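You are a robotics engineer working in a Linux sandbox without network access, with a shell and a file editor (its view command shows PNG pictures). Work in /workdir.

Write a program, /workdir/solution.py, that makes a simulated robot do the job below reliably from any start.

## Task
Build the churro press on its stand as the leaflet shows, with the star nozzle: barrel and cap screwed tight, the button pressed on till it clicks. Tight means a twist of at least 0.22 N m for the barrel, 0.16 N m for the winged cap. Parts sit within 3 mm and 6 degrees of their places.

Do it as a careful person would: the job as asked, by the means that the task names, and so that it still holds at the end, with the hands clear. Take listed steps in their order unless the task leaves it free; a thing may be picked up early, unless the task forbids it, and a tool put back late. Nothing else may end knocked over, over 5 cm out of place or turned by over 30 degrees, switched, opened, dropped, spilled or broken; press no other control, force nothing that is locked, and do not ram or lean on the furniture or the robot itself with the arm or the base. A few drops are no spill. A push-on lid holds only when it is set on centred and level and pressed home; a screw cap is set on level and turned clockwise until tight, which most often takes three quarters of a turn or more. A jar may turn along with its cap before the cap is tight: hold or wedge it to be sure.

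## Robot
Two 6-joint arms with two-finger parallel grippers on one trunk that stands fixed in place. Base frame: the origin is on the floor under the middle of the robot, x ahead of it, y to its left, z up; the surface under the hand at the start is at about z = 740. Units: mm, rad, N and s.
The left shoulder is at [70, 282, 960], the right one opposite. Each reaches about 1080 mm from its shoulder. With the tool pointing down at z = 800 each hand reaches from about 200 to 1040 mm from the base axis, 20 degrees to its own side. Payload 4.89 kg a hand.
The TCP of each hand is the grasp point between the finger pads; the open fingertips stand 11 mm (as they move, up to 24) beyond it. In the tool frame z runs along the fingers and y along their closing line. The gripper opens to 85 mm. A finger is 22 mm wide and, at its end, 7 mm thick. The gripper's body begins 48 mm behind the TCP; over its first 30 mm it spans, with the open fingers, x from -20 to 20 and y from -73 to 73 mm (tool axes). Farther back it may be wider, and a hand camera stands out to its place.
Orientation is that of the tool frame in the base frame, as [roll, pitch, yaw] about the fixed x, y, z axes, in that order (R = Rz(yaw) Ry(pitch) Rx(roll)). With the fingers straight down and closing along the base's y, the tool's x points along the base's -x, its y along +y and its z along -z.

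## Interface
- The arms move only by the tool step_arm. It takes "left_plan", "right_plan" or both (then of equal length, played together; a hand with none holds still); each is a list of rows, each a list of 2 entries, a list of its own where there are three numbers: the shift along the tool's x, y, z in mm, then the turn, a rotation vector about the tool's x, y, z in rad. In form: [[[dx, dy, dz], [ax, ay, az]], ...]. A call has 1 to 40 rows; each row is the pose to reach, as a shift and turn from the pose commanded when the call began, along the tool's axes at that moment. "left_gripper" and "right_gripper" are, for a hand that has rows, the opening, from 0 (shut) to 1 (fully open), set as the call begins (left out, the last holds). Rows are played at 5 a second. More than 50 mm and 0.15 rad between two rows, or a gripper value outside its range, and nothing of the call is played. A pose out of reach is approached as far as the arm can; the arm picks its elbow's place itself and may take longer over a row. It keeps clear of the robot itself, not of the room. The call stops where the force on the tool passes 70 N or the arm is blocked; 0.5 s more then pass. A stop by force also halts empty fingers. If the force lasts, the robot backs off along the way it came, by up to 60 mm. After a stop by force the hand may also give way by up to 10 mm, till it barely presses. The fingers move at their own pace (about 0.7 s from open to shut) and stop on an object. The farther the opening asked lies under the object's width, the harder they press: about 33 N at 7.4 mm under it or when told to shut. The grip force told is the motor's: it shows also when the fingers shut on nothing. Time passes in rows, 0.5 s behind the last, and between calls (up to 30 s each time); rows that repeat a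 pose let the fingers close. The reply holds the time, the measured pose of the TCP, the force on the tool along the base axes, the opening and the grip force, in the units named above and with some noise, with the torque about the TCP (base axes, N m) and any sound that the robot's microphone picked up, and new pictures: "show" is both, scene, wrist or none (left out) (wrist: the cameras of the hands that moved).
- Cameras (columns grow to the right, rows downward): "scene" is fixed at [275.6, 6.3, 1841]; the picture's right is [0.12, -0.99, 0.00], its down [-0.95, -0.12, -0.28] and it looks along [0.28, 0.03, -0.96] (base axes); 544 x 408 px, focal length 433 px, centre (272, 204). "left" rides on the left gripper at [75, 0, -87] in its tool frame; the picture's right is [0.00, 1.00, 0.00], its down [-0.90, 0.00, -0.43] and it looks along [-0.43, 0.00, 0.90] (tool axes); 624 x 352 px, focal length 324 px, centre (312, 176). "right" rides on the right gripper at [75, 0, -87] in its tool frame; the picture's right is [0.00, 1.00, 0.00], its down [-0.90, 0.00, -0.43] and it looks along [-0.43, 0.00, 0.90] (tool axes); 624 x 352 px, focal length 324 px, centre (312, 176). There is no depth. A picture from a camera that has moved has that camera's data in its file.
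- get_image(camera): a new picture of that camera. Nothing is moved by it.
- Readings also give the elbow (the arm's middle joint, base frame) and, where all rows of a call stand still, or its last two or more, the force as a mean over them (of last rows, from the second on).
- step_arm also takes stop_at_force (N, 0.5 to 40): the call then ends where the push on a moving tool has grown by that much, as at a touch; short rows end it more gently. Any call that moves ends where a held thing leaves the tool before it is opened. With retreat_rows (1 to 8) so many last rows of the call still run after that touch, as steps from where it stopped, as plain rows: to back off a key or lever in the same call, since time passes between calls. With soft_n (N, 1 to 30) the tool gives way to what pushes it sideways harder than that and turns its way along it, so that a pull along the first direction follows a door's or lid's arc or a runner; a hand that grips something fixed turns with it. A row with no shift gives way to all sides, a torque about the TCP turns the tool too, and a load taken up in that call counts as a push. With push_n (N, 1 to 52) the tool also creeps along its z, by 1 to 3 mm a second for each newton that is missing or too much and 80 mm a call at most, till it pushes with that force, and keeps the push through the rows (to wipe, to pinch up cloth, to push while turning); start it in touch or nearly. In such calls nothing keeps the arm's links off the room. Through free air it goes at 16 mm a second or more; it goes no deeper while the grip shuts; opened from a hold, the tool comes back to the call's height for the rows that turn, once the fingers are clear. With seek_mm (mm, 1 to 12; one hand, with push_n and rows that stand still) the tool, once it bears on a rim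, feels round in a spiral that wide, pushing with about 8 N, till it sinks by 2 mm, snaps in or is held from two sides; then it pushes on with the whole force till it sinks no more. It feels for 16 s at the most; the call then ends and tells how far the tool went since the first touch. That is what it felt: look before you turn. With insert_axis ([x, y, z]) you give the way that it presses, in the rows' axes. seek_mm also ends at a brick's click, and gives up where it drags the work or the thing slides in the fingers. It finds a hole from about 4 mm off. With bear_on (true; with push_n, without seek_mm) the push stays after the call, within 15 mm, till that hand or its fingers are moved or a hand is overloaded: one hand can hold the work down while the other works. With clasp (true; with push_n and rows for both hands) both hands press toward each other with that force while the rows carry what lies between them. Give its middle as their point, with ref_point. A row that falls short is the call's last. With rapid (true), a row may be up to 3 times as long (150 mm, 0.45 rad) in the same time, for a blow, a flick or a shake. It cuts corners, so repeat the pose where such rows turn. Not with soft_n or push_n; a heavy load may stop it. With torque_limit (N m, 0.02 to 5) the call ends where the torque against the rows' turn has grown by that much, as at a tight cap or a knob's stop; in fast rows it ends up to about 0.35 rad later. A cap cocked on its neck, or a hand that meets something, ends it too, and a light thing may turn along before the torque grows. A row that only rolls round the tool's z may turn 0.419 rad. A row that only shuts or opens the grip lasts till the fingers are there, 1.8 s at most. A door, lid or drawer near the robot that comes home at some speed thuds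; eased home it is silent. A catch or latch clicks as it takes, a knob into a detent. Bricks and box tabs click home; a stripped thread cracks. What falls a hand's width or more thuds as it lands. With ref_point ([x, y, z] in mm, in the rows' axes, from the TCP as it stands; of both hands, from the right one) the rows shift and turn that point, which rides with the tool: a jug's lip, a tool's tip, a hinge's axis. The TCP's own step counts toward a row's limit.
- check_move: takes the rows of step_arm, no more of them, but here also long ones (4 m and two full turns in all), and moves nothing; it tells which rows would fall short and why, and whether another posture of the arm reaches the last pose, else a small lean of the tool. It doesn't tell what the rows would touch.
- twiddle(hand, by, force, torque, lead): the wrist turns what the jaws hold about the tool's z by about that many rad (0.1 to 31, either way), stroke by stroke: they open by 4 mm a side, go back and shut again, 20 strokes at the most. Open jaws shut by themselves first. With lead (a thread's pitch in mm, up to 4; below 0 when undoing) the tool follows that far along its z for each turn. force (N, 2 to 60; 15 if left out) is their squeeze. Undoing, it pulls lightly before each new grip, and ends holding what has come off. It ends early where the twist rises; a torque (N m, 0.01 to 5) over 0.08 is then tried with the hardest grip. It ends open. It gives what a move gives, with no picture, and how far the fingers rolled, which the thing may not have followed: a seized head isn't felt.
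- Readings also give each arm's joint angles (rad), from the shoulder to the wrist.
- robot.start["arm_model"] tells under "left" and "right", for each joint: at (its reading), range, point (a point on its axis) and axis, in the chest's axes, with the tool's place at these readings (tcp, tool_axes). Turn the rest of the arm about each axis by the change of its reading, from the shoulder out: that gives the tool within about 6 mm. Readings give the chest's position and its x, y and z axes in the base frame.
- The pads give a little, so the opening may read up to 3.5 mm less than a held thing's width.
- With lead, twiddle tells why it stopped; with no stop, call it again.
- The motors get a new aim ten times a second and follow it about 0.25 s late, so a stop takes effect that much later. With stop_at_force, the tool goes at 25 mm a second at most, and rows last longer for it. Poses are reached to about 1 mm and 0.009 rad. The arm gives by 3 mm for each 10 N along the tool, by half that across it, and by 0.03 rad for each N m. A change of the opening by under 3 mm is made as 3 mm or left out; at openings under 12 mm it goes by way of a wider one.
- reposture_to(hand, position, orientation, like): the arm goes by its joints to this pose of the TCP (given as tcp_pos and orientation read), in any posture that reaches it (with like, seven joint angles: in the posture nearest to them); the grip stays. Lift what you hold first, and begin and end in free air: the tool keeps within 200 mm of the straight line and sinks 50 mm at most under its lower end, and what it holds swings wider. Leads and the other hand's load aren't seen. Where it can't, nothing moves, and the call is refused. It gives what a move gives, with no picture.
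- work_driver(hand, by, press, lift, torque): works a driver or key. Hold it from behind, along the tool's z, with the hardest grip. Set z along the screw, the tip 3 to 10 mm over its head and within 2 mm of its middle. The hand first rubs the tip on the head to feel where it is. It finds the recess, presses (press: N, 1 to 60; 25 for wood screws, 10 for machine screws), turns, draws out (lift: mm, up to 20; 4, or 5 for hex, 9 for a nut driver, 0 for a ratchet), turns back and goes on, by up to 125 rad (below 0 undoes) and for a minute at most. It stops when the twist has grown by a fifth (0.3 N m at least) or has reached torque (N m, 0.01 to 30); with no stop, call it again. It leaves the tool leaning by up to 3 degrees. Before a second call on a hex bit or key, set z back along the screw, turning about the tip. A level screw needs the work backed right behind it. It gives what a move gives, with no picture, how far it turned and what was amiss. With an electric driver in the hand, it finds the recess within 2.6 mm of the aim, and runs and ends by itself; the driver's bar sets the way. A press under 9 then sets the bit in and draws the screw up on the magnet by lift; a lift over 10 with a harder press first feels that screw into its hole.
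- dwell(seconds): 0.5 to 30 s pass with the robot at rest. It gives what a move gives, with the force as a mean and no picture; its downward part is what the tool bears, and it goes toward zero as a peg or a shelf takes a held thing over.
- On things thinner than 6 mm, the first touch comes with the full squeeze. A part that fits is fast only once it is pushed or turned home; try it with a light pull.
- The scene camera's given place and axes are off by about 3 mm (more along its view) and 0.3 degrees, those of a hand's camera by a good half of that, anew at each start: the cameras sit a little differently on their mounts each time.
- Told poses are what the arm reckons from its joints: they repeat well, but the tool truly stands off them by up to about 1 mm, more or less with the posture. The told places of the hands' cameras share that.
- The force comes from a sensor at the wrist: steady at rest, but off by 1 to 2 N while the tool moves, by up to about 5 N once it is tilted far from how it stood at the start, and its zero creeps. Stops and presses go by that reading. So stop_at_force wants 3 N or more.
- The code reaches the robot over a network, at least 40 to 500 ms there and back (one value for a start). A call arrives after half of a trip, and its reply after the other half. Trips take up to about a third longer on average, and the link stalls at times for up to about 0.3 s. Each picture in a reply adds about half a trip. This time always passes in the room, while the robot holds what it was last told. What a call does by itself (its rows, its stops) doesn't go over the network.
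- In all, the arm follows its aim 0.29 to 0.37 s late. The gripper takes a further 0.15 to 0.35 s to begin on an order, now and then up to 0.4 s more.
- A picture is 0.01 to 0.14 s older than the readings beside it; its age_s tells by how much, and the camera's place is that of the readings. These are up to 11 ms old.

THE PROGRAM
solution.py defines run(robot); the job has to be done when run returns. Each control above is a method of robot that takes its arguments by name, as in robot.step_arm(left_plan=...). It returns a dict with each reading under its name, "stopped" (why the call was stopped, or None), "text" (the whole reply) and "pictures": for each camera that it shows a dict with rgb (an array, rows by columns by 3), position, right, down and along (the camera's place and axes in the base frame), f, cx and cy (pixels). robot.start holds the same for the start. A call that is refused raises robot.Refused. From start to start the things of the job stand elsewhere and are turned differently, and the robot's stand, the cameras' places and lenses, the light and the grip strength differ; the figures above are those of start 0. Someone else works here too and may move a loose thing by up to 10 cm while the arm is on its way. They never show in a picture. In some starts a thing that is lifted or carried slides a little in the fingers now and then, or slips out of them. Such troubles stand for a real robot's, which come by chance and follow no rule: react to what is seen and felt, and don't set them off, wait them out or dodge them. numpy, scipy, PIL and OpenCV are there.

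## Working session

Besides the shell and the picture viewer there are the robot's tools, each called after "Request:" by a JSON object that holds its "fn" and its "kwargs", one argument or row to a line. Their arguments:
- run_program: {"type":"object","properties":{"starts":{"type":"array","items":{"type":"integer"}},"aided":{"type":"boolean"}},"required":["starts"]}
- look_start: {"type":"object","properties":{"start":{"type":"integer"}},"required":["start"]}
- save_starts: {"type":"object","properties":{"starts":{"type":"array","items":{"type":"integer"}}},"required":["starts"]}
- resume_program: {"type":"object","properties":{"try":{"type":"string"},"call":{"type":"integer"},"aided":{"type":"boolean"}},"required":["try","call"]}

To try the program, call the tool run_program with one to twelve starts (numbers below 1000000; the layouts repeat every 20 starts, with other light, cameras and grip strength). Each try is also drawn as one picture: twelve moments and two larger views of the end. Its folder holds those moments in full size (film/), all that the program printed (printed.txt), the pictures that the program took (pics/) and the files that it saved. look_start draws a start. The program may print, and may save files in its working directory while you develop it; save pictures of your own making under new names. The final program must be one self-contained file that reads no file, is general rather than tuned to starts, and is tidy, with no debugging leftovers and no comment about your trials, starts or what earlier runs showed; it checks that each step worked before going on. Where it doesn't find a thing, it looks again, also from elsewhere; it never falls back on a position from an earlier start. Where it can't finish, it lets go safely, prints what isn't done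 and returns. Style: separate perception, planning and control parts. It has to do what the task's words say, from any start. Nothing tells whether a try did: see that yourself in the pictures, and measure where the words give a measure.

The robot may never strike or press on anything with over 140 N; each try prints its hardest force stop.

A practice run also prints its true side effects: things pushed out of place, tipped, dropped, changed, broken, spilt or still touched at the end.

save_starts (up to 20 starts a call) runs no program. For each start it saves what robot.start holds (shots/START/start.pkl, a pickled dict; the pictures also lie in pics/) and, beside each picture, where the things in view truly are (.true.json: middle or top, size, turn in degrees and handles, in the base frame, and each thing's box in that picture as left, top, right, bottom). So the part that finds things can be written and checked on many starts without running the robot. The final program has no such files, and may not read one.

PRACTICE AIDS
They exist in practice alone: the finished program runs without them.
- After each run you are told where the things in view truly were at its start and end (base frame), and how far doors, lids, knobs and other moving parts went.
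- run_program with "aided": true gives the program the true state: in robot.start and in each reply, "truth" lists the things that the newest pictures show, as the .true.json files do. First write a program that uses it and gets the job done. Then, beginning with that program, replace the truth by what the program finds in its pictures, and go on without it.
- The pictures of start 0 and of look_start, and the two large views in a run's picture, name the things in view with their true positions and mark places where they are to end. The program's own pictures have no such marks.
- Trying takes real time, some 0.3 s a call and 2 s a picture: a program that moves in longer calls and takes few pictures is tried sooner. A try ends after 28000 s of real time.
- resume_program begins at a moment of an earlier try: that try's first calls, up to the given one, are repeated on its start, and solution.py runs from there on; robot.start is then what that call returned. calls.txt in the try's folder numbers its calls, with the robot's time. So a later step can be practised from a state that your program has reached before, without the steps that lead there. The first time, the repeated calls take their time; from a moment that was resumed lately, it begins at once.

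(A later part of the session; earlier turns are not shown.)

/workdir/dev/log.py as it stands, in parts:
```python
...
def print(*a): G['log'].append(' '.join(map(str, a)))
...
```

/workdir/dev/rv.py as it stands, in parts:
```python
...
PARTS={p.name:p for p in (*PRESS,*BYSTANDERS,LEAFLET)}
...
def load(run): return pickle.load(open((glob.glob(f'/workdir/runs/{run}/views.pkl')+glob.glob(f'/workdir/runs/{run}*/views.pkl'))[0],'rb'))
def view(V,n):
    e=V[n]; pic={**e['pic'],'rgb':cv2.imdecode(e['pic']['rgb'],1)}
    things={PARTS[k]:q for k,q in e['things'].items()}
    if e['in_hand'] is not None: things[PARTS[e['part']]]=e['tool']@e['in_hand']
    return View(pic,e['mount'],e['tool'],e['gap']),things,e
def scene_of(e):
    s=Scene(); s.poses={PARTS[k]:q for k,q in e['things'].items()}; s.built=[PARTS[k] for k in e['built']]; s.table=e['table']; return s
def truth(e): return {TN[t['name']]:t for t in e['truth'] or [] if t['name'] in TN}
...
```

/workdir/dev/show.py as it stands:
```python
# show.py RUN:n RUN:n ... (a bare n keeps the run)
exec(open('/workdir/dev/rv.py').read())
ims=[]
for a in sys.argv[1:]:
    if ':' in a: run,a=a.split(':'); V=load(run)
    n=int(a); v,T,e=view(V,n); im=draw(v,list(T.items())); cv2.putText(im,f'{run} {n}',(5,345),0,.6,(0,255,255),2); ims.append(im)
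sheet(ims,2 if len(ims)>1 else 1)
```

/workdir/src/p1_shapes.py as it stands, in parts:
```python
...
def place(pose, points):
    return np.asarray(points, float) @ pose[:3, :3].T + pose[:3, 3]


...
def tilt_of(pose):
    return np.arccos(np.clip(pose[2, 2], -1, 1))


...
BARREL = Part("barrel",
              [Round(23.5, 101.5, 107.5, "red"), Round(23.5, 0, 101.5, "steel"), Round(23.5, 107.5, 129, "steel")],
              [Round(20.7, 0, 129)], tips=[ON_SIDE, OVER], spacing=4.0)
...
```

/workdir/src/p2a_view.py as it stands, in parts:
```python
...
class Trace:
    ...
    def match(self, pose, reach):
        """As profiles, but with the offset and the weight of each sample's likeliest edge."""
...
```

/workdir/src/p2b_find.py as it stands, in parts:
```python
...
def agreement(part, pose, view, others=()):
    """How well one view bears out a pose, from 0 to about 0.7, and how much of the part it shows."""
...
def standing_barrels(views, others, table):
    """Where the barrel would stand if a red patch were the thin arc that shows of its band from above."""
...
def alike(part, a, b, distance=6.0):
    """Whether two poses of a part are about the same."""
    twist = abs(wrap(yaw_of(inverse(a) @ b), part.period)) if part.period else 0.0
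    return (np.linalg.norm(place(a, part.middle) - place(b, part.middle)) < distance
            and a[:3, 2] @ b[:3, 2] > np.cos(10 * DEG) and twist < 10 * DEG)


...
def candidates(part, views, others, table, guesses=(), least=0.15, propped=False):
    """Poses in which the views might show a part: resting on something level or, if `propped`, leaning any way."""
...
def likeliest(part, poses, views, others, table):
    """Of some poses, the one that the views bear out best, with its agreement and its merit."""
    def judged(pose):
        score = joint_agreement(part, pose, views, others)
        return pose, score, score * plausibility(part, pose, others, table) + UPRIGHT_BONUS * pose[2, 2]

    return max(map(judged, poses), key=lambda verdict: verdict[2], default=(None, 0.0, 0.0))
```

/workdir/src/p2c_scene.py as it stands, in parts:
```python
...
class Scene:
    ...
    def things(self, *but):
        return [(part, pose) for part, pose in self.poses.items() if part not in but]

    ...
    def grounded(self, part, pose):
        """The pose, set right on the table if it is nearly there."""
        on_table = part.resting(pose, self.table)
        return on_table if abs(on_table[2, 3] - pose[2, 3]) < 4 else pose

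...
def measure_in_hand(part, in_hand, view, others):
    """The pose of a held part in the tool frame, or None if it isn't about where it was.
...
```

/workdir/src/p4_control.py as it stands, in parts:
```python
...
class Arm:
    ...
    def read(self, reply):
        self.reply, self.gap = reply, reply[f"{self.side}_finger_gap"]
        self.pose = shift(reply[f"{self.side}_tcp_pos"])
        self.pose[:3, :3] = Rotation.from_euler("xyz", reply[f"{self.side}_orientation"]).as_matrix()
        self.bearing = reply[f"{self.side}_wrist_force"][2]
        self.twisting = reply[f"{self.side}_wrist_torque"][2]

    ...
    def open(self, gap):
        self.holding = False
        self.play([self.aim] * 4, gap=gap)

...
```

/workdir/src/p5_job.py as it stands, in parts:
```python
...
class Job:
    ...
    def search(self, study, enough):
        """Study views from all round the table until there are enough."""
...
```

```bash
cd /workdir; awk '/== barrel/,/== plunger/' runs/053_start129/log.txt | cut -c1-220 | head -34; cat dev/log.py | head -150
```

```text
[155 p42 t352] == barrel
[155 p42 t352]  plan ('left', False, 'lean45/45', 'tilt90>0', array([659. , 118.2, 744. ])) 3.0s
[160 p43 t370]  find barrel True 0.37 err[-0.2  0.1 -0.4] tilt90/90 0.1s
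[160 p43 t370]  plan ('left', False, 'lean45/45', 'tilt90>0', array([658.8, 118.1, 744. ])) 1.1s
[162 p44 t376]  find barrel True 0.28 err[-72.8 -34.3  -0.6] tilt90/90 0.4s
[162 p44 t376]  plan ('left', False, 'lean45/45', 'tilt90>0', array([686.2,  83.7, 744. ])) 0.7s
[164 p45 t382]  find barrel True 0.40 err[-0.7 -0.4 -0.5] tilt90/90 0.2s
[164 p45 t382]  plan ('left', False, 'lean45/45', 'tilt90>0', array([658.3, 117.6, 744. ])) 0.9s
[166 p46 t386]  find barrel True 0.33 err[-0.7 -0.1 -0.6] tilt90/90 0.1s
[170 p46 t398]  shut 46.8 33.8
[172 p47 t400]  hand SLID 0.33 d [-1.8  0.1  1.6] [-0.  -0.5 -0.2] err[ 1.1  1.1 -0.9] tilt90/90
[174 p48 t406]  hand NONE
[176 p48 t408] SHORT left goal [663.8 122.8 803.7] [-51. -50. -70.] twist 38.0 at [665.1 123.7 811.3] q [ 3.1 48.2  0.  73.5 88.  57.7 38.3] elbow [376.0, 396.0, 1242.9] | 
barrel: the arm didn't get where it was sent: it fell short
[178 p49 t411]  hand NONE
[180 p49 t413]  touch True z756.1 [-3.3  1.9  1.5]
[182 p49 t417]  plan ('right', True, 'lean1/0', 'tilt1>0', array([811. , -55.1, 788.2])) 0.1s
[188 p50 t433]  find barrel True 0.42 err[-0.6 -0.1 -0.6] tilt0/0 0.5s
[188 p50 t433]  plan ('right', True, 'lean0/0', 'tilt0>0', array([811. , -55.1, 788.2])) 0.1s
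[190 p51 t438]  find barrel True 0.33 err[-0.7 -0.1 -0.5] tilt0/0 0.5s
[194 p51 t449]  shut 46.1 33.9
[196 p52 t451]  hand 0.31 d [-0.  -0.3  0. ] [0.1 0.1 0. ] err[-0.  -0.9 -0.6] tilt0/0
[198 p53 t456]  hand SLID 0.57 d [-0.4  0.2  4.2] [-0.1 -0.1 -0. ] err[ 0.1 -0.6 -1.2] tilt0/0
[198 p53 t456]  base True 0.47 err[-0.7 -0.  -0.5] tilt0/0 | e ring 0.70 [0.2 0.2]
[200 p54 t458]  hand 0.57 d [-0.2  0.  -0. ] [-0.  -0.1 -0. ] err[-0.3 -0.5 -1.2] tilt0/0
[202 p54 t461]  touch True h7.3 [ 0.9 -0.2  0.8]
[208 p54 t472]  screw 3.14/3.14 M 0.04 h5.9 [ 1.  -1.3  2.4] 
[215 p54 t489]  shut 46.8 33.7
[218 p54 t500]  screw 5.76/5.76 M 0.05 h3.2 [ 0.5 -0.3  2.7] 
[225 p54 t517]  shut 46.8 33.8
[228 p54 t528]  screw 5.75/5.76 M 0.05 h0.3 [ 0.2 -0.3  2.6] 
[235 p54 t545]  shut 46.1 33.6
[236 p54 t546]  screw 0.80/0.80 M 0.05 h-0.1 [ 0.2 -1.   3. ] 
[238 p54 t554]  screw 0.36/0.60 M 0.01 h-0.2 [-0.1 -0.5  0.7] STOP


# ---- dev logging
import time as _time, pickle as _pickle, traceback as _tb
np.set_printoptions(precision=1, suppress=True, linewidth=200)
NAMES = {'churro press stand': STAND, 'nozzle ring': RING, 'star nozzle': STAR, 'white seal': SEAL, 'barrel': BARREL, 'plunger': PLUNGER,
         'winged cap': CAP, 'wooden handle': HANDLE, 'black button': BUTTON, 'seal rest': SEAL_REST, 'round nozzle': ROUND_NOZZLE, 'square nozzle': SQUARE_NOZZLE}
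G = dict(n=0, pics=0, truth={}, job=None, t=0, shots=[], moved={})
_print = print; G['log'] = []
def print(*a): G['log'].append(' '.join(map(str, a)))
def _say(*a): print(f"[{G['n']} p{G['pics']} t{G['t']:.0f}]", *a)
def _err(part, pose):
    t = G['truth'].get(part)
    if not t: return ''
    return f"err{place(pose, part.middle) - t['centre']} tilt{np.degrees(tilt_of(pose)):.0f}/{t['tilt']}"
class _Robot:
    def __init__(s, r): s.r = r; s.start = r.start; s.Refused = r.Refused
    def __getattr__(s, k):
        f = getattr(s.r, k)
        def call(**kw):
            if G['n'] > G.get('most', 700): raise RuntimeError('too many calls')
            o = f(**kw); G['n'] += 1; G['t'] = o.get('t', G['t'])
            if o.get('pictures'):
                G['pics'] += 1
                job = G['job']
                for t in o.get('truth') or []:
                    p = NAMES.get(t['name'])
                    if not p: continue
                    old = G['truth'].get(p)
                    if old and p is not G.get('part') and p not in job.scene.built[1:] and np.linalg.norm(np.subtract(old['centre'], t['centre'])) > 4: _say('  OTHER MOVED', p.name, old['centre'], t['centre'])
                    G['truth'][p] = t
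            x = o['text'].partition('heard')[2].split('\n')[0]
            st = (o['stopped'] or '').split(';')[0]
            if x or (st and 'as was asked' not in st and 'amount asked' not in st) or 'seek_mm' in kw:
                _say('  !', st, x, ' | '.join(l for l in o['text'].split('\n') if 'first touch' in l)[-30:] if 'seek_mm' in kw else '')
            return o
        return call
def _wrap(cls, name, after):
    f = getattr(cls, name) if isinstance(cls, type) else globals()[name]
    def g(*a, **k):
        t0 = _time.process_time(); r = f(*a, **k); G['dt'] = _time.process_time() - t0
        after(r, *a, **k); return r
    if isinstance(cls, type): setattr(cls, name, g)
    else: globals()[name] = g
def _keep(kind, part, views, **kw):
    G['shots'].append(dict(kind=kind, part=part.name, n=G['n'], pics=[v.number for v in views], truth=G['truth'].get(part), **kw))
_look = Arm.look
def _look2(s):
    v = _look(s); v.number = G['pics']
    G.setdefault('views', {})[v.number] = dict(pic={**s.reply['pictures'][s.side], 'rgb': cv2.imencode('.png', s.reply['pictures'][s.side]['rgb'])[1]}, mount=s.mount, tool=s.pose, gap=s.gap,
        things={p.name: q for p, q in G['job'].scene.poses.items()}, built=[p.name for p in G['job'].scene.built], truth=s.reply.get('truth'), table=G['job'].scene.table,
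        part=G['part'].name if G.get('part') else None, in_hand=G['job'].in_hand if G['job'].plan else None)
    return v
Arm.look = _look2
def _sc(s, part, view, held=()): return agreement(part, s.poses[part], view, [*s.things(part), *held])[0] if part in s.poses else -1
_wrap(Scene, 'review', lambda r, s, view, part: (s.strayed or G['dt'] > 4) and _say(' review STRAYED', [p.name for p in s.strayed], f"{G['dt']:.1f}s"))
_wrap(Scene, 'find', lambda r, s, part, views, *a: len(views) == 1 and (r or not a) and _say(' find', part.name, r, f"{_sc(s, part, views[0]):.2f}", _err(part, s.poses[part]) if r else '', f"{G['dt']:.1f}s"))
_wrap(Scene, 'take_stock', lambda r, s, views: _say('stock missing', [p.name for p in s.missing()], 'rest' if SEAL_REST in s.poses else 'NOREST', f"{G['dt']:.1f}s",
      [(p.name, _err(p, q)) for p, q in s.poses.items() if p in G['truth'] and np.linalg.norm(place(q, p.middle) - G['truth'][p]['centre']) > 6],
      'standyaw', round(np.degrees(yaw_of(s.poses[STAND]))) if STAND in s.poses else None, G['truth'].get(STAND, {}).get('yaw')))
_wrap(Scene, 'measure_press', lambda r, s, view: _say(' base', r, f"{_sc(s, STAND, view):.2f} {_err(STAND, s.poses[STAND])}", *[f"| {p.name[-6:]} {_sc(s, p, view):.2f} {s.poses[p][:2, 3] - s.poses[STAND][:2, 3]}" for p in s.built[1:] if p not in (STAR, SEAL)]))
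_wrap(Scene, 'measure_on_press', lambda r, s, part, view, h: _say(' seated', part.name, r, f"{_sc(s, part, view):.2f}", s.poses[part][:3, 3] - s.seat(part)[:3, 3] if r else '', _err(part, s.poses[part]) if r else ''))
def _ih(r, part, in_hand, view, others):
    if r is None: return _say(' hand NONE')
    d = r @ inverse(in_hand)
    _say(' hand' if abs(r[2, 3] - in_hand[2, 3]) < 0.3 and np.abs(rotvec_of(d)[:2]).max() < 0.004 else ' hand SLID', f"{agreement(part, view.tool @ r, view, others)[0]:.2f}", 'd', r[:3, 3] - in_hand[:3, 3], np.degrees(rotvec_of(d)), _err(part, view.tool @ r))
_wrap(None, 'measure_in_hand', _ih)
def _pl(r, s, part, pose, *a):
    if not a: _say(' plan', r and (r.side, r.into_press, 'lean%.0f/%.0f' % tuple(np.degrees(np.arccos(-(q @ r.grasp)[2, 2].clip(-1, 1))) for q in (pose, r.goal)), 'tilt%.0f>%.0f' % (np.degrees(tilt_of(pose)), np.degrees(tilt_of(r.goal))), r.goal[:3, 3]), f"{_time.process_time() - G['t0']:.1f}s")
_nm = Planner.next_move
def _nm2(s, part, pose, *a):
    if not a: G['t0'] = _time.process_time()
    r = _nm(s, part, pose, *a); _pl(r, s, part, pose, *a); return r
Planner.next_move = _nm2
_wrap(Planner, 'pinch', lambda r, s, part, pose: _say(' ! pinch', r and (r.side, round(r.hold.width, 1), r.hold.bite, r.goal[:3, 3]), '%.1fs' % G['dt']))
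_wrap(Arm, 'shut', lambda r, s, w: _say(' shut', s.gap, s.reply[s.side + '_grasp_force']))
_wrap(Arm, 'touch', lambda r, s, goal, **k: G['job'].plan and _say(' touch', r, 'h%.1f' % G['job'].height() if G['job'].plan.into_press else 'z%.1f' % (s.pose @ G['job'].in_hand)[2, 3], np.array(s.reply[s.side + '_wrist_force'])))
_wrap(Arm, 'touch', lambda r, s, goal, **k: r and not G['job'].plan and _say(' ! approach stopped', s.pose[:3, 3] - goal[:3, 3], np.array(s.reply[s.side + '_wrist_force']), s.reply['stopped'][:60]))
_wrap(Arm, 'screw', lambda r, s, axis, angle, step, **k: angle > 0 and _say(' screw %.2f/%.2f' % (r, angle), 'M', s.twisting, 'h%.1f' % G['job'].height(), np.array(s.reply[s.side + '_wrist_force']), 'STOP' if s.reply['stopped'] else ''))
_wrap(Arm, 'push', lambda r, s, *a, **k: G['job'].plan and _say(' push', a, k, s.bearing, 'h%.1f' % G['job'].height()))
_wrap(Arm, 'calibrate', lambda r, s: r or _say('CALIBRATION FAILED', s.side))
_move = Arm.move
def _move2(s, *goals, **k):
    try: return _move(s, *goals, **k)
    except Mishap as m:
        if 'get where' in str(m):
            _say('SHORT', s.side, 'goal', goals[-1][:3, 3], (goals[-1][:3, 2] * 100).round(), 'twist', np.degrees(s.kinematics.twist(goals[-1])).round(), 'at', s.pose[:3, 3], 'q', np.degrees(s.reply[s.side + '_joint angles']), 'elbow', s.reply[s.side + '_elbow'], '|', ' / '.join(l for l in s.reply['text'].split('\n') if not l.startswith(('left', 'right', 'chest', 't:')))[:400])
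            G['short'] = G.get('short', 0) + 1
            if G['short'] > 4: raise RuntimeError('often short')
        raise
Arm.move = _move2
_work = Job.work
def _work2(s, part, *a): G['part'] = part; _say('==', part.name); return _work(s, part, *a)
Job.work = _work2
_init = Job.__init__
def _init2(s, robot): G['job'] = s; _init(s, robot)
Job.__init__ = _init2
_run = run
def run(robot):
    try: _run(_Robot(robot))
    except Exception: print(_tb.format_exc()); G['exc'] = _tb.format_exc().strip().split('\n')[-1]
    _pickle.dump(G.get('views'), open('views.pkl', 'wb'))
    _say('END', 'built', len(G['job'].scene.built), 'cpu %.0f' % _time.process_time(), G.get('exc', ''))
    with open('log.txt', 'w') as f: f.write('\n'.join(G['log']) + '\n')
    _print('\n'.join(l[:110] for l in G['log'] if not l.startswith(('[', 'Traceback', 'The churro')) or 'END' in l)[-260:])
```

```bash
cd /workdir; python3 dev/show.py 053_start120:32 33 35 36; cat src/p2b_find.py
```

```text
RESTING = (30, 30, 0.5, 0.005, 0.005, 1.0)
PROPPED = (30, 30, 10, 0.3, 0.3, 1.0)
JITTER = (1.0, 1.0, 0.5, 0.005, 0.005, 0.02)
UPRIGHT_BONUS = 0.015


def paint_match(part, pose, view, shown):
    """The share of the shown skin that has its proper colour, each colour counting alike."""
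    pixels, colours = view.project(place(pose, part.skin[shown])), part.skin_colours[shown]
    return np.mean([view.at(view.masks[c], pixels[colours == c]).mean() for c in set(colours)] or [0])


def agreement(part, pose, view, others=()):
    """How well one view bears out a pose, from 0 to about 0.7, and how much of the part it shows."""
    facing = ~part.hides(part.skin, place(inverse(pose), view.eye))
    shown = facing & view.shows(place(pose, part.skin), others)
    share = shown.sum() / max(facing.sum(), 1)
    trace = Trace(part, pose, view, others) if share > 0.15 else None
    if trace is None or len(trace.points) <= 5:
        return 0.0, 0.0
    paint = paint_match(part, pose, view, shown)
    if part is BUTTON:  # only its dark hole tells its underside from its top
        hole = place(pose, [3 * Z])
        paint /= 1 + (view.shows(hole, [(part, pose)]) & ~view.at(view.masks["hollow"], view.project(hole)))[0]
    return trace.match(pose, 1.2)[3].mean() * min(1.0, 0.15 + 1.1 * paint), share


def joint_agreement(part, pose, views, others):
    """The agreement over several views, each of which may be slightly off."""
    total = weight = 0.0
    for view in views:
        own = fit(part, pose, [view], JITTER, others, (3, 1.5)) if len(views) > 1 else pose
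        score, share = agreement(part, own, view, others)
        total, weight = total + score * share ** 2, weight + share ** 2
    return total / (weight + 0.2)


def patches(part, view, others, table):
    """Outlines of the patches on a plain ground or on the press that have the part's colour and size."""
    colour, size = part.solids[0].colour, np.ptp(part.key_corners, axis=0).max()
    free = view.clear.copy()
    for other, pose in others:
        for solid in other.solids:
            if colour in (solid.colour, "black") or other is LEAFLET:  # any hollow looks black
                view.blot(free, place(pose, solid.corners), 2)
    mask = free * view.masks["bright" if colour == "white" else colour]
    cleanings = (cv2.MORPH_CLOSE, cv2.MORPH_OPEN) if part in (PLUNGER, BUTTON) else (cv2.MORPH_CLOSE,)
    masks = [cv2.morphologyEx(mask, cleaning, np.ones((3, 3))) for cleaning in cleanings]
    for contour in (c for m in masks for c in cv2.findContours(m, cv2.RETR_EXTERNAL, cv2.CHAIN_APPROX_NONE)[0]):
        middle, sides, _ = cv2.minAreaRect(contour)
        if len(contour) > 10 and on_table(view.on_level(np.array(middle), table)):
            levels = floors(part, view, np.array(middle), others, table)
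            lengths = [max(sides) * place(view.back, view.on_level(np.array(middle), z))[2] / view.f for z in levels]
            rim = contour[:, 0] + 6 * unit(contour[:, 0] - np.array(middle))
            if (0.4 * size < max(lengths) and min(lengths) < 1.5 * size + 25
                    and (len(levels) > 1 or view.at(view.masks["plain"], rim).mean() > 0.3)):
                yield cv2.convexHull(contour.astype(np.float32)), levels


def on_table(point):
    return 230 < point[0] < 1300 and abs(point[1]) < 750


def floors(part, view, pixel, others, table):
    """The heights at which a part that shows at a pixel could rest: on the table or on a thing."""
    levels = [table]
    for other, pose in others:
        for solid in other.solids if other not in (LEAFLET, PLUNGER) else ():
            top = place(pose, solid.corners)[:, 2].max()
            near = solid.distance(place(inverse(pose), view.on_level(pixel, top))) < part.radius
            if near and top < view.eye[2] - 60 and min(abs(top - level) for level in levels) > 4:
                levels.append(top)
    return levels


def suggestions(part, view, patch, levels, leans):
    """Poses in which the part would look like the patch, each with a rough score."""
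    key, pixel, area = part.solids[0].corners.mean(0), np.array(cv2.minAreaRect(patch)[0]), cv2.contourArea(patch)
    for rest, level, lean in product(part.rests, levels, leans):
        period = part.period if abs(rest[2, 2]) > 0.99 else 2 * np.pi
        count = max(1, int(np.ceil(period * np.clip(part.radius, 36, 200) / 14)))
        ranked = []
        for yaw in np.arange(count) * period / count:
            pose = part.resting(lean @ turn(Z * yaw) @ rest, level)
            seen = place(pose, key)
            pose[:3, 3] += view.on_level(pixel, seen[2]) - seen
            corners = part.key_corners
            if part is BARREL:
                corners = corners[~part.hides(corners, place(inverse(pose), view.eye))]
            if len(corners) < 3 or (part is LEAFLET and pose[0, 2] > -0.5):
                continue
            hull = view.hull(place(pose, corners))
            own, miss = cv2.contourArea(hull), pixel - cv2.minAreaRect(hull)[0]
            if not 0.25 * own < area < 2.5 * own:
                continue
            pose[:3, 3] += view.on_level(pixel + miss, seen[2]) - view.on_level(pixel, seen[2])
            hull += miss.astype(np.float32)
            common = cv2.intersectConvexConvex(hull, patch)[0]
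            shown = view.at(view.clear, view.project(place(pose, part.skin))) > 0
            ranked.append((common / (own + area - common) * paint_match(part, pose, view, shown), pose))
        kept = count if part is BUTTON else 1 if count < 12 else 4  # the button's patch runs into its shadow
        yield from sorted(ranked, key=lambda pair: -pair[0])[:kept]


def standing_barrels(views, others, table):
    """Where the barrel would stand if a red patch were the thin arc that shows of its band from above."""
    band = BARREL.solids[0]
    for view in views:
        for patch, _ in patches(BARREL, view, others, table):
            near = view.on_level(np.array(cv2.minAreaRect(patch)[0]), table + (band.low + band.high) / 2)
            middle = near + 0.9 * band.radii[0] * unit((near - view.eye) * [1, 1, 0])
            yield upright([*middle[:2], table])


def plausibility(part, pose, others, table):
    """1 for a pose that touches the table or a thing; less for one that floats or cuts into them."""
    points, middle = place(pose, np.vstack([part.corners, part.skin])), place(pose, part.middle)
    gaps = [other.distance(place(inverse(where), points)).min() for other, where in others
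            if np.linalg.norm(place(where, other.middle) - middle) < part.radius + other.radius]
    return 1 / (1 + (min([points[:, 2].min() - table, *gaps]) / 6) ** 2)


def touching(part, pose, view, others, table):
    """The pose, slid along the line of sight, as far as the view allows, until the part touches what it leans on."""
    sight = unit(place(pose, part.middle) - view.eye)
    return max((shift(sight * far) @ pose for far in np.arange(-5, 5, 0.5)),
               key=lambda p: plausibility(part, p, others, table) ** 4 * (agreement(part, p, view, others)[0] + 0.1))


def alike(part, a, b, distance=6.0):
    """Whether two poses of a part are about the same."""
    twist = abs(wrap(yaw_of(inverse(a) @ b), part.period)) if part.period else 0.0
    return (np.linalg.norm(place(a, part.middle) - place(b, part.middle)) < distance
            and a[:3, 2] @ b[:3, 2] > np.cos(10 * DEG) and twist < 10 * DEG)


def best_spin(part, pose, views, others):
    """The pose, turned about its z until the part's edges match best."""
    def match(spun):
        return sum(trace.match(spun, 1.5)[3].sum() for trace in traces)

    traces = traces_of(part, pose, views, others)
    return max((pose @ turn(Z * spin) for spin in np.arange(-0.5, 0.5, 1 / 40) * part.period), key=match)


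def settle(part, pose, views, others, slack=RESTING, scope=15):
    """The fit of a part that lies about as the pose says."""
    turning = 0.15 * (part.period > 0 or abs(pose[2, 2]) < 0.9)
    freedoms = np.diag([scope, scope, 0, 0, 0, turning])[[0, 1, 5]]
    pose = vote(part, pose, views, others, freedoms)
    if slack is PROPPED:
        pose = fit(part, pose, views, slack, others, (4, 4, 3, 3))
    pose = fit(part, pose, views, slack, others)
    if part is STAND:  # its outline tells nothing of how it is turned
        pose = fit(part, best_spin(part, pose, views, others), views, slack, others)
    return pose


def candidates(part, views, others, table, guesses=(), least=0.15, propped=False):
    """Poses in which the views might show a part: resting on something level or, if `propped`, leaning any way."""
    slack, leans, tries = RESTING, [np.eye(4)], 24 if part is BUTTON else 12
    if propped:
        slack, tries = PROPPED, 24
        leans += [turn(place(turn(Z * k * np.pi / 4), X * tilt * DEG)) for tilt in (20, 42) for k in range(8)]
    leads = [(score * plausibility(part, pose, others, table) ** 0.3, pose, view)
             for view in views for patch, levels in patches(part, view, others, table)
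             for score, pose in suggestions(part, view, patch, levels, leans) if score > 0.25]
    poses, tried = [settle(part, guess, views, others, slack) for guess in guesses], []
    for _, pose, view in sorted(leads, key=lambda lead: -lead[0]):
        if len(tried) < tries and not any(alike(part, pose, p) for p in tried):
            tried.append(pose)
            pose = settle(part, pose, [view], others, slack)
            if agreement(part, pose, view, others)[0] > least and not any(alike(part, pose, p, 2) for p in poses):
                poses.append(fit(part, pose, views, slack, others, (4, 3, 2, 1.5)) if len(views) > 1 else pose)
    return poses


def likeliest(part, poses, views, others, table):
    """Of some poses, the one that the views bear out best, with its agreement and its merit."""
    def judged(pose):
        score = joint_agreement(part, pose, views, others)
        return pose, score, score * plausibility(part, pose, others, table) + UPRIGHT_BONUS * pose[2, 2]

    return max(map(judged, poses), key=lambda verdict: verdict[2], default=(None, 0.0, 0.0))
```

View /workdir/tmp/a.png

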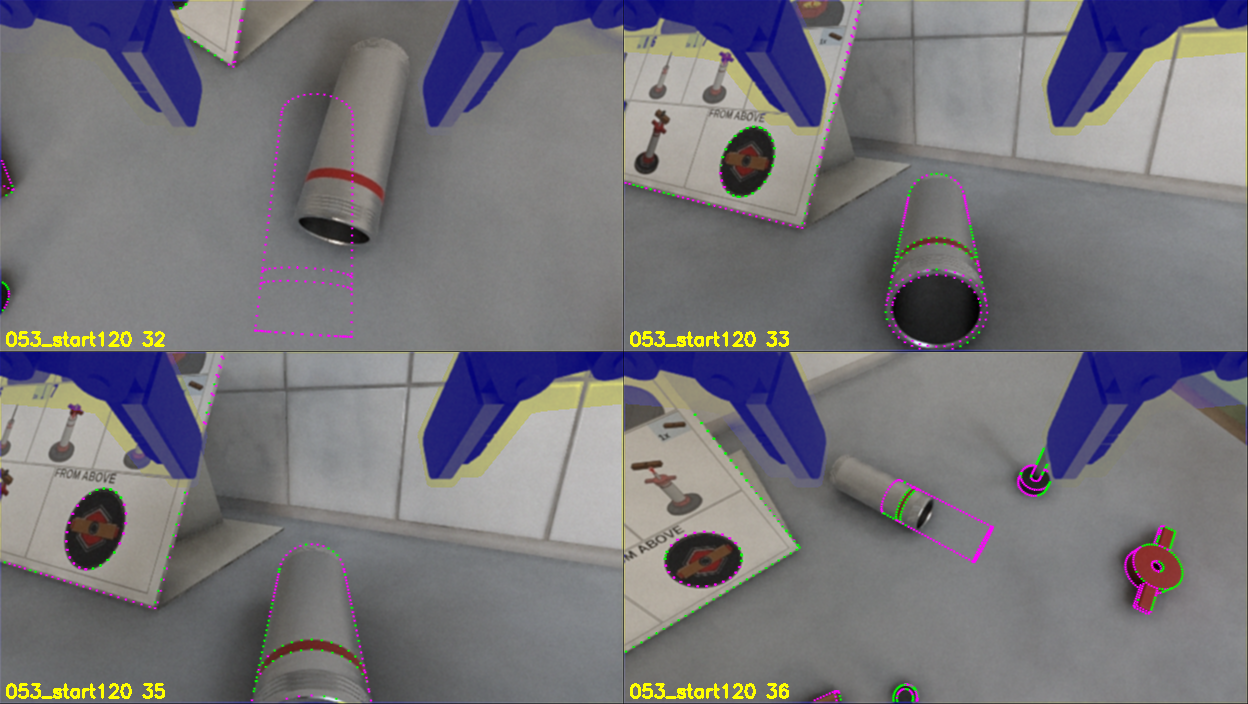

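```bash
cd /workdir; cat dev/rv.py; cat > tmp/b2.py <<'EOF'
exec(open('/workdir/dev/rv.py').read())
for run,n in (('053_start120',33),('053_start120',35),('053_start120',36),('053_start129',44),('053_start129',45)):
    e=load(run)[n]; v=view(e); s=scene_of(e); part=BARREL
    others=s.things(part); setting=[v],others,s.table
    c=candidates(part,*setting,[s.grounded(part,s.poses[part])]+list(standing_barrels(*setting)))
    print(run,n)
    for p in c:
        print('  ',(place(p,part.middle)-truth(e,part)['centre']).round(1) if truth(e,part) else None,np.round(agreement(part,p,v,others),2),round(likeliest(part,[p],*setting)[2],2),alike(part,p,s.poses[part]))
EOF
python3 tmp/b2.py; grep -h "find barrel True" runs/04*/log.txt runs/05*/log.txt | awk '{print}' | python3 -c "
import sys,re,numpy as np
n=b=0
for l in sys.stdin:
    m=re.search(r'err\[([^\]]*)\]',l)
    if m:
        n+=1; b+=np.linalg.norm(np.array(m[1].split(),float))>8
print(n,b)"
```

```text
# replay stored views: exec this, then V=load(run); v,things,e=view(V,n)
import sys,time,glob,pickle,cv2,numpy as np
for f in sorted(glob.glob('/workdir/src/p[123]*.py')): exec(compile(open(f).read(),f,'exec'))
np.set_printoptions(precision=2,suppress=True,linewidth=170)
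PARTS={p.name:p for p in (*PRESS,*BYSTANDERS,LEAFLET)}
TN={'churro press stand':STAND,'nozzle ring':RING,'star nozzle':STAR,'white seal':SEAL,'barrel':BARREL,'plunger':PLUNGER,'winged cap':CAP,'wooden handle':HANDLE,'black button':BUTTON,'seal rest':SEAL_REST,'round nozzle':ROUND_NOZZLE,'square nozzle':SQUARE_NOZZLE}
def load(run): return pickle.load(open((glob.glob(f'/workdir/runs/{run}/views.pkl')+glob.glob(f'/workdir/runs/{run}*/views.pkl'))[0],'rb'))
def view(V,n):
    e=V[n]; pic={**e['pic'],'rgb':cv2.imdecode(e['pic']['rgb'],1)}
    things={PARTS[k]:q for k,q in e['things'].items()}
    if e['in_hand'] is not None: things[PARTS[e['part']]]=e['tool']@e['in_hand']
    return View(pic,e['mount'],e['tool'],e['gap']),things,e
def scene_of(e):
    s=Scene(); s.poses={PARTS[k]:q for k,q in e['things'].items()}; s.built=[PARTS[k] for k in e['built']]; s.table=e['table']; return s
def truth(e): return {TN[t['name']]:t for t in e['truth'] or [] if t['name'] in TN}
def draw(view,items,centre=None,size=(624,352),zoom=1,gain=130,others=()):
    im=np.clip(view.colour*gain,0,255).astype(np.uint8)[:,:,::-1].copy(); im[view.clear==0,0]=120
    c=view.project(centre) if centre is not None else view.centre
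    h=size if isinstance(size,tuple) else (size,size)
    o=c-np.array(h)/2
    A=np.array([[zoom,0,-o[0]*zoom],[0,zoom,-o[1]*zoom]],float)
    out=cv2.warpAffine(im,A,(int(h[0]*zoom),int(h[1]*zoom)),flags=cv2.INTER_CUBIC)
    for part,pose in items:
        t=Trace(part,pose,view,[o_ for o_ in list(items)+list(others) if o_[0] is not part])
        if len(t.points)<3: continue
        pts,sl,off,w=t.match(pose,1.0)
        for p,ww in zip(view.project(pts),w):
            cv2.circle(out,tuple(np.round((p-o)*zoom*16).astype(int)),int(16*(1.2 if zoom>1.5 else 0.6)),(0,255,0) if ww>0.25 else (255,0,255),-1,cv2.LINE_AA,4)
    return out[::-1,::-1].copy()
def sheet(ims,cols,out='/workdir/tmp/a.png'):
    ims=list(ims)
    while len(ims)%cols: ims.append(np.zeros_like(ims[0]))
    cv2.imwrite(out,np.vstack([np.hstack(ims[k:k+cols]) for k in range(0,len(ims),cols)]))
427 13Traceback (most recent call last):
  File "/workdir/tmp/b2.py", line 3, in <module>
    e=load(run)[n]; v=view(e); s=scene_of(e); part=BARREL
                      ~~~~^^^
TypeError: view() missing 1 required positional argument: 'n'
```

```bash
cd /workdir; sed -i 's/e=load(run)\[n\]; v=view(e);/v,_,e=view(load(run),n);/; s/truth(e,part)\[/truth(e)[part][/; s/if truth(e,part)/if part in truth(e)/' tmp/b2.py; python3 tmp/b2.py; grep -H "find [a-z ]* True" runs/04[3-9]*/log.txt runs/05*/log.txt | python3 -c "
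import sys,re,numpy as np
for l in sys.stdin:
    m=re.search(r'err\[([^\]]*)\]',l)
    if m and np.linalg.norm(np.array(m[1].split(),float))>8 and 'find stand' not in l: print(l[5:140].strip())
"
```

```text
053_start120 33
   [-0.7 -0.6 -0.6] [0.36 1.  ] 0.3 True
   [-108.2  -51.1   40.5] [0.01 0.68] 0.02 False
   [-72.9 -35.7  -0.4] [0.4  0.81] 0.31 False
   [-68.6 -42.2  -0.5] [0.16 0.83] 0.13 False
053_start120 35
   [-1.  -0.8 -0.4] [0.46 0.87] 0.36 True
   [-83.9 -42.9  40.5] [0.02 0.63] 0.03 False
   [-73.1 -36.   -0.4] [0.53 0.69] 0.37 False
   [-71.2 -39.7  -0.5] [0.17 0.69] 0.12 False
053_start120 36
   [-73.6 -35.2  -0.5] [0.18 1.  ] 0.15 True
   [-44.5  -7.   40.5] [0.03 1.  ] 0.04 False
   [-1.7 -0.2 -0.5] [0.36 1.  ] 0.3 False
053_start129 44
   [-0.2  0.1 -0.6] [0.26 1.  ] 0.22 True
   [-37.5 -15.2  40.5] [0.02 1.  ] 0.03 False
   [ -16.6 -141.    40.5] [0.04 0.76] 0.03 False
   [-72.8 -34.3  -0.6] [0.28 0.86] 0.22 False
053_start129 45
   [-73.  -34.4  -0.5] [0.2 1. ] 0.17 True
   [-53.3 -26.   40.5] [0.03 1.  ] 0.04 False
   [-0.7 -0.4 -0.5] [0.4  0.72] 0.29 False
043_start73/log.txt:[90 p28 t188]  find barrel True 0.46 err[-80.9   3.4  -0.5] tilt90/90 0.2s
043_start80/log.txt:[89 p28 t197]  find barrel True 0.36 err[-63.  -50.   -0.5] tilt90/90 0.1s
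045_start58/log.txt:[52 p13 t304]  find star nozzle True 0.30 err[-3.5 -6.   9.6] tilt33/0 1.9s
047_start70/log.txt:[40 p11 t939]  find button True 0.68 err[  0.2  -0.9 -14. ] tilt180/179 0.5s
047_start70/log.txt:[43 p12 t950]  find button True 0.56 err[  0.1  -0.5 -13.8] tilt180/179 0.4s
048_start86/log.txt:[391 p75 t962]  find button True 0.66 err[ -1.   -0.2 -14. ] tilt180/179 0.7s
048_start86/log.txt:[393 p76 t975]  find button True 0.50 err[  0.2   0.3 -13.9] tilt180/179 0.5s
048_start91/log.txt:[158 p44 t408]  find barrel True 0.34 err[ 66.8 -31.7  17.8] tilt166/0 4.4s
048_start91/log.txt:[162 p46 t430]  find barrel True 0.38 err[ 67.5 -32.2  17.8] tilt166/0 4.6s
048_start91/log.txt:[169 p49 t462]  find barrel True 0.39 err[ 67.4 -32.1  17.8] tilt166/0 5.6s
048_start91/log.txt:[176 p52 t498]  find barrel True 0.40 err[ 67.8 -31.9  17.8] tilt166/0 6.0s
048_start91/log.txt:[183 p55 t535]  find barrel True 0.37 err[ 66.8 -32.3  17.8] tilt166/0 5.5s
048_start93/log.txt:[141 p41 t382]  find barrel True 0.29 err[ 12.5 -11.4   3.7] tilt19/0 2.3s
048_start95/log.txt:[250 p55 t628]  find winged cap True 0.48 err[  0.1   1.5 -14.2] tilt180/180 0.6s
048_start95/log.txt:[252 p56 t636]  find winged cap True 0.45 err[ -0.1   0.7 -14.4] tilt180/180 0.7s
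048_start95/log.txt:[258 p57 t656]  find winged cap True 0.48 err[ -0.1   1.5 -14.1] tilt180/180 0.6s
048_start95/log.txt:[260 p58 t664]  find winged cap True 0.45 err[ -0.1   0.8 -14.4] tilt180/180 0.6s
048_start95/log.txt:[266 p59 t683]  find winged cap True 0.50 err[  0.2   1.6 -14.1] tilt180/180 0.5s
048_start95/log.txt:[269 p60 t694]  find winged cap True 0.43 err[  0.    0.6 -14.4] tilt180/180 0.6s
048_start95/log.txt:[276 p61 t712]  find winged cap True 0.52 err[  0.1   1.6 -14. ] tilt180/180 0.5s
048_start95/log.txt:[279 p62 t722]  find winged cap True 0.36 err[  0.3   0.7 -14.2] tilt180/180 0.8s
049_start101/log.txt:[129 p37 t341]  find barrel True 0.28 err[-7.6 -2.5  2. ] tilt8/0 3.3s
051_start92/log.txt:[17 p7 t537]  find plunger True 0.46 err[ -0.9 -11.4  -6.5] tilt59/66 7.5s
051_start92/log.txt:[25 p11 t572]  find plunger True 0.45 err[ -0.8 -11.3  -6.5] tilt59/66 8.0s
051_start92/log.txt:[27 p12 t586]  find plunger True 0.33 err[ -1.1 -11.4  -6.5] tilt59/66 7.1s
053_start120/log.txt:[107 p33 t250]  find barrel True 0.40 err[-72.9 -35.7  -0.4] tilt90/90 0.3s
053_start120/log.txt:[111 p35 t262]  find barrel True 0.53 err[-73.1 -36.   -0.4] tilt90/90 0.2s
053_start129/log.txt:[162 p44 t376]  find barrel True 0.28 err[-72.8 -34.3  -0.6] tilt90/90 0.4s
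```

```bash
cd /workdir; python3 dev/show.py 053_start129:47 48 053_start127:37 38 39 53; awk '/== barrel/,/== plunger/' runs/053_start127/log.txt | cut -c1-170 | head -60
```

```text
[85 p26 t193] == barrel
[85 p26 t193]  plan ('right', False, 'lean0/0', 'tilt90>90', array([ 478.8, -257.6,  767.5])) 3.3s
[89 p27 t207]  find barrel True 0.34 err[ 0.2  1.2 -0.3] tilt90/90 0.2s
[89 p27 t207]  plan ('right', False, 'lean0/0', 'tilt90>90', array([ 478.5, -257.5,  767.5])) 2.2s
[91 p28 t215]  find barrel True 0.39 err[ 0.4  0.5 -0.1] tilt90/90 0.3s
[95 p28 t225]  shut 46.9 33.7
[97 p29 t227]  hand SLID 0.34 d [-0.2 -0.3 -0.4] [-0.  -0.3  0. ] err[0.  0.1 0. ] tilt90/90
[99 p30 t231]  hand 0.36 d [-0.1  0.1 -0.1] [-0.  -0.1 -0. ] err[ 0.3 -0.6  0.2] tilt90/90
[101 p30 t235]  touch True z764.0 [-0.3  0.2  0.5]
[103 p30 t239]  plan ('right', False, 'lean47/45', 'tilt90>0', array([ 416.5, -240.3,  744. ])) 0.7s
[106 p31 t246]  find barrel True 0.36 err[ 0.4  1.2 -0.5] tilt90/90 0.1s
[106 p31 t246]  plan ('right', False, 'lean47/45', 'tilt90>0', array([ 416.4, -242.8,  744. ])) 0.5s
[108 p32 t252]  find barrel True 0.51 err[-0.   0.4 -0.3] tilt90/90 0.2s
[112 p32 t264]  shut 46.9 33.1
[114 p33 t267]  hand 0.29 d [0.1 0.1 0. ] [ 0.   0.1 -0.1] err[ 0.4 -0.2 -0.2] tilt90/90
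[116 p34 t273]  hand SLID 0.34 d [-1.6  0.1  2.2] [-0.  -0.8 -0.1] err[-0.6  1.2 -2.1] tilt1/0
[118 p34 t277]  touch True z738.1 [ 0.2 -1.7  0.7]
[120 p34 t281]  plan ('right', True, 'lean0/0', 'tilt0>0', array([697.9, 119.8, 788.3])) 0.1s
[123 p35 t288]  find barrel True 0.41 err[ 0.9  0.6 -0.6] tilt0/0 0.2s
[123 p35 t288]  plan ('right', True, 'lean0/0', 'tilt0>0', array([697.9, 119.8, 788.3])) 0.1s
[125 p36 t293]  find barrel True 0.32 err[ 0.7  0.1 -0.7] tilt0/0 0.2s
[129 p36 t303]  shut 46.9 34.1
[131 p37 t306]  hand 0.34 d [-0.2  0.1  0. ] [-0.   0.1  0. ] err[ 0.6 -0.5 -1. ] tilt0/0
[134 p38 t315]  hand NONE
barrel: it doesn't lie in the fingers as it should
[136 p39 t318]  hand NONE
barrel: it doesn't lie in the fingers as it should
[138 p40 t322]  hand NONE
barrel: it doesn't lie in the fingers as it should
[140 p41 t325]  hand NONE
barrel: it doesn't lie in the fingers as it should
[143 p42 t334]  hand NONE
[145 p42 t336]  touch True z753.6 [ 0.5 -0.1  0. ]
[147 p42 t340]  plan ('right', True, 'lean0/0', 'tilt0>0', array([697.9, 119.8, 788.3])) 0.1s
[150 p43 t346]  find barrel False 0.03  0.3s
[152 p44 t350]  find barrel False 0.03  0.0s
[154 p45 t355]  find barrel False 0.00  0.0s
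[156 p46 t359]  find barrel False 0.00  0.2s
[160 p47 t370]  find barrel False 0.00  0.0s
[162 p48 t375]  find barrel False 0.00  0.0s
[164 p49 t380]  find barrel False 0.00  0.0s
[168 p50 t392]  find barrel True 0.48 err[-0.7  0.1 -0.5] tilt0/0 0.3s
[168 p50 t392]  plan ('right', True, 'lean0/0', 'tilt0>0', array([697.9, 119.8, 788.3])) 0.1s
[171 p51 t399]  find barrel True 0.31 err[ 1.  -0.4 -0.6] tilt0/0 0.2s
[175 p51 t410]  shut 46.9 34.1
[177 p52 t412]  hand 0.33 d [ 0.2  0.3 -0. ] [ 0.   0.1 -0. ] err[ 0.8  0.6 -0.2] tilt0/0
[180 p53 t421]  hand NONE
barrel: it doesn't lie in the fingers as it should
[182 p54 t424]  hand NONE
barrel: it doesn't lie in the fingers as it should
[184 p55 t427]  hand NONE
barrel: it doesn't lie in the fingers as it should
[186 p56 t431]  hand NONE
barrel: it doesn't lie in the fingers as it should
[189 p57 t439]  hand NONE
[191 p57 t442]  touch True z753.8 [0.7 0.5 0.9]
[193 p57 t446]  plan ('right', True, 'lean0/0', 'tilt0>0', array([697.9, 119.8, 788.3])) 0.1s
[196 p58 t451]  find barrel False 0.02  0.2s
[198 p59 t456]  find barrel False 0.02  0.0s
[200 p60 t460]  find barrel False 0.00  0.1s
```

View /workdir/tmp/a.png

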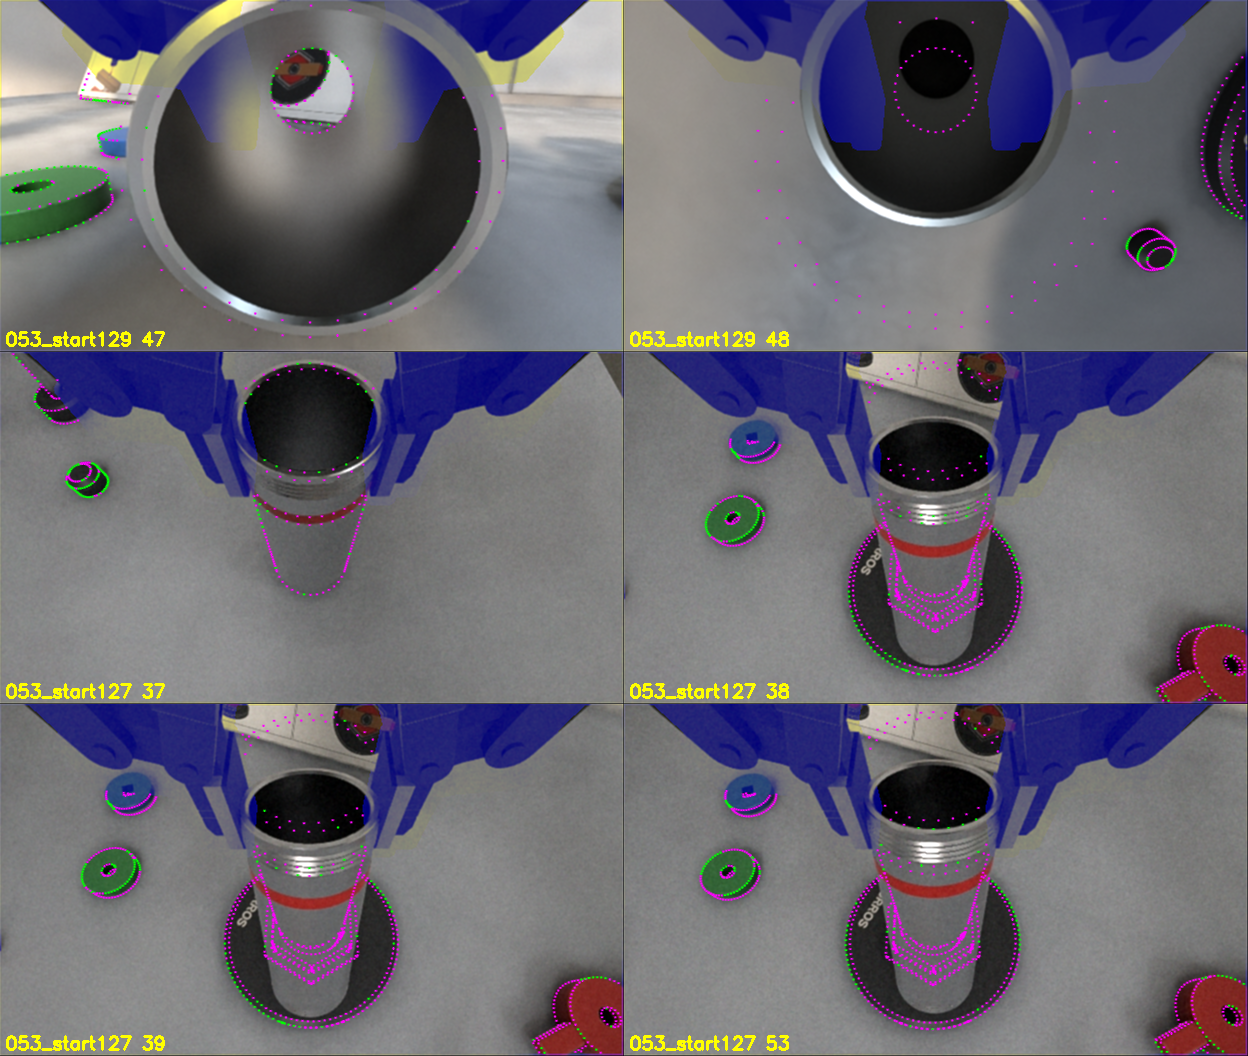

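```bash
cd /workdir; sed -n '/^def vote/,/^def /p' src/p2a_view.py | head -40; grep -H -c "hand NONE" runs/0[345]*/log.txt | grep -v ":0"; cat > tmp/b3.py <<'EOF'
exec(open('/workdir/dev/rv.py').read())
import re
cases=[]
for f in sorted(glob.glob('/workdir/runs/0[345]*/log.txt')):
    for l in open(f):
        m=re.match(r'\[\d+ p(\d+) t\d+\] +hand NONE',l)
        if m: cases.append((f.split('/')[-2],int(m[1])))
for run,n in cases:
    try: v,things,e=view(load(run),n)
    except Exception as x: continue
    part=PARTS[e['part']]; t=truth(e).get(part); pose=things[part]
    others=[(p,q) for p,q in things.items() if p is not part]
    t0=time.time(); r=measure_in_hand(part,e['in_hand'],v,others)
    print(run,n,part.name,'gap %.0f'%e['gap'],t and ((t['centre']-place(pose,part.middle))@v.tool[:3,:3]).round(1),t and t['tilt'],round(np.degrees(tilt_of(pose))),'->',None if r is None else (t and (place(v.tool@r,part.middle)-t['centre']).round(1),round(np.degrees(tilt_of(v.tool@r))),round(agreement(part,v.tool@r,v,others)[0],2)),'%.1fs'%(time.time()-t0))
EOF
timeout 550 python3 tmp/b3.py
```

```text
def vote(part, pose, views, others, freedoms, span=14):
    """The pose, moved by that mix of the freedoms (rows of six) which lays most edges on edges.

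    A freedom's length is the most that may be taken of it.
    """
    pivot, rows, votes = place(pose, part.middle), [], []
    for trace in traces_of(part, pose, views, others):
        points, slopes, _, contrast = trace.profiles(pose, span)
        rows.append(motion_rows(points, slopes, pivot) @ np.transpose(freedoms))
        votes.append(ndimage.convolve1d(contrast / (contrast + Trace.FAIR_CONTRAST), [0.6, 1, 0.6], mode="constant"))
    if not rows:
        return pose
    skip = sum(map(len, rows)) // 250 + 1
    rows, votes = np.vstack(rows)[::skip], np.pad(np.vstack(votes)[::skip], ((0, 0), (1, 1)))
    pixels = np.maximum(np.percentile(np.abs(rows), 90, axis=0), 1e-3)
    grids = [np.linspace(-1, 1, 2 * int(min(p, span - 3) / 1.3) + 1) * min(1, (span - 3) / p) * (p > 1.3)
             for p in pixels]
    mixes = np.stack(np.meshgrid(*grids), -1).reshape(-1, len(grids))
    columns = np.clip(np.rint(mixes @ rows.T).astype(int) + span + 1, 0, 2 * span + 2)
    tally = votes[np.arange(len(rows)), columns].sum(1) * (1 - 0.03 * (mixes ** 2).sum(1))
    return nudged(pose, mixes[np.argmax(tally)] @ np.array(freedoms), pivot)


def motion_rows(points, slopes, pivot):
runs/032_start17/log.txt:1
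runs/032_start18/log.txt:4
runs/032_start7/log.txt:1
runs/033_start7/log.txt:1
runs/042_start60/log.txt:1
runs/048_start89/log.txt:1
runs/048_start92/log.txt:2
runs/048_start94/log.txt:2
runs/049_start103/log.txt:1
runs/053_start127/log.txt:10
runs/053_start129/log.txt:2
032_start17 50 plunger gap 12 [ 0.2 -0.2 -1.5] 0 1 -> None 0.1s
032_start18 40 plunger gap 12 [ 5.8 -1.1 14.3] 2 0 -> None 0.2s
032_start18 41 plunger gap 12 [ 5.8 -1.1 14.3] 2 0 -> None 0.3s
032_start18 42 plunger gap 12 [ 6.1 -0.9 14. ] 1 0 -> None 0.3s
032_start18 43 plunger gap 12 [ 5.2 -0.6 13.5] 1 0 -> None 0.3s
032_start7 58 barrel gap 44 [ 0.3 -0.1 16.2] 90 90 -> None 0.1s
033_start7 30 barrel gap 44 [-0.1  0.2 17.4] 90 90 -> None 0.1s
042_start60 38 barrel gap 46 [-0.1  0.2  1.5] 90 90 -> None 0.2s
048_start89 39 seal gap 8 [ 2.   0.2 -1.6] 36 32 -> None 0.0s
048_start92 27 seal gap 6 [-0.3 -3.9  2.5] 70 51 -> None 0.0s
048_start92 28 seal gap 5 [-0.3 -8.1  4.6] 82 51 -> None 0.0s
048_start94 46 barrel gap 47 [ 9.3  0.1 11.5] 90 90 -> None 0.2s
048_start94 47 barrel gap 47 [ 9.3  0.3 11.1] 0 0 -> None 0.4s
049_start103 29 seal gap 8 [ 0. -0. -0.] 19 18 -> None 0.0s
053_start127 38 barrel gap 47 [22.7 -0.1 10.6] 18 0 -> None 0.3s
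053_start127 39 barrel gap 47 [22.7 -0.1 10.6] 18 0 -> None 0.2s
053_start127 40 barrel gap 47 [22.6 -0.1 10.6] 18 0 -> None 0.1s
053_start127 41 barrel gap 47 [22.7 -0.1 10.6] 18 0 -> None 0.2s
053_start127 42 barrel gap 47 [11.5 -0.7 12.5] 4 0 -> None 0.2s
053_start127 53 barrel gap 46 [20.  -0.3 10.2] 18 0 -> None 0.2s
053_start127 54 barrel gap 46 [20.  -0.3 10.2] 18 0 -> None 0.2s
053_start127 55 barrel gap 46 [20.  -0.3 10.2] 18 0 -> None 0.2s
053_start127 56 barrel gap 46 [20.  -0.3 10.2] 18 0 -> None 0.2s
053_start127 57 barrel gap 46 [20.2  0.2  9.6] 18 0 -> None 0.1s
053_start129 48 barrel gap 46 [-20.5  -0.8   4.1] 3 0 -> None 0.2s
053_start129 49 barrel gap 46 [-19.7   0.2   2.5] 1 0 -> None 0.2s
```

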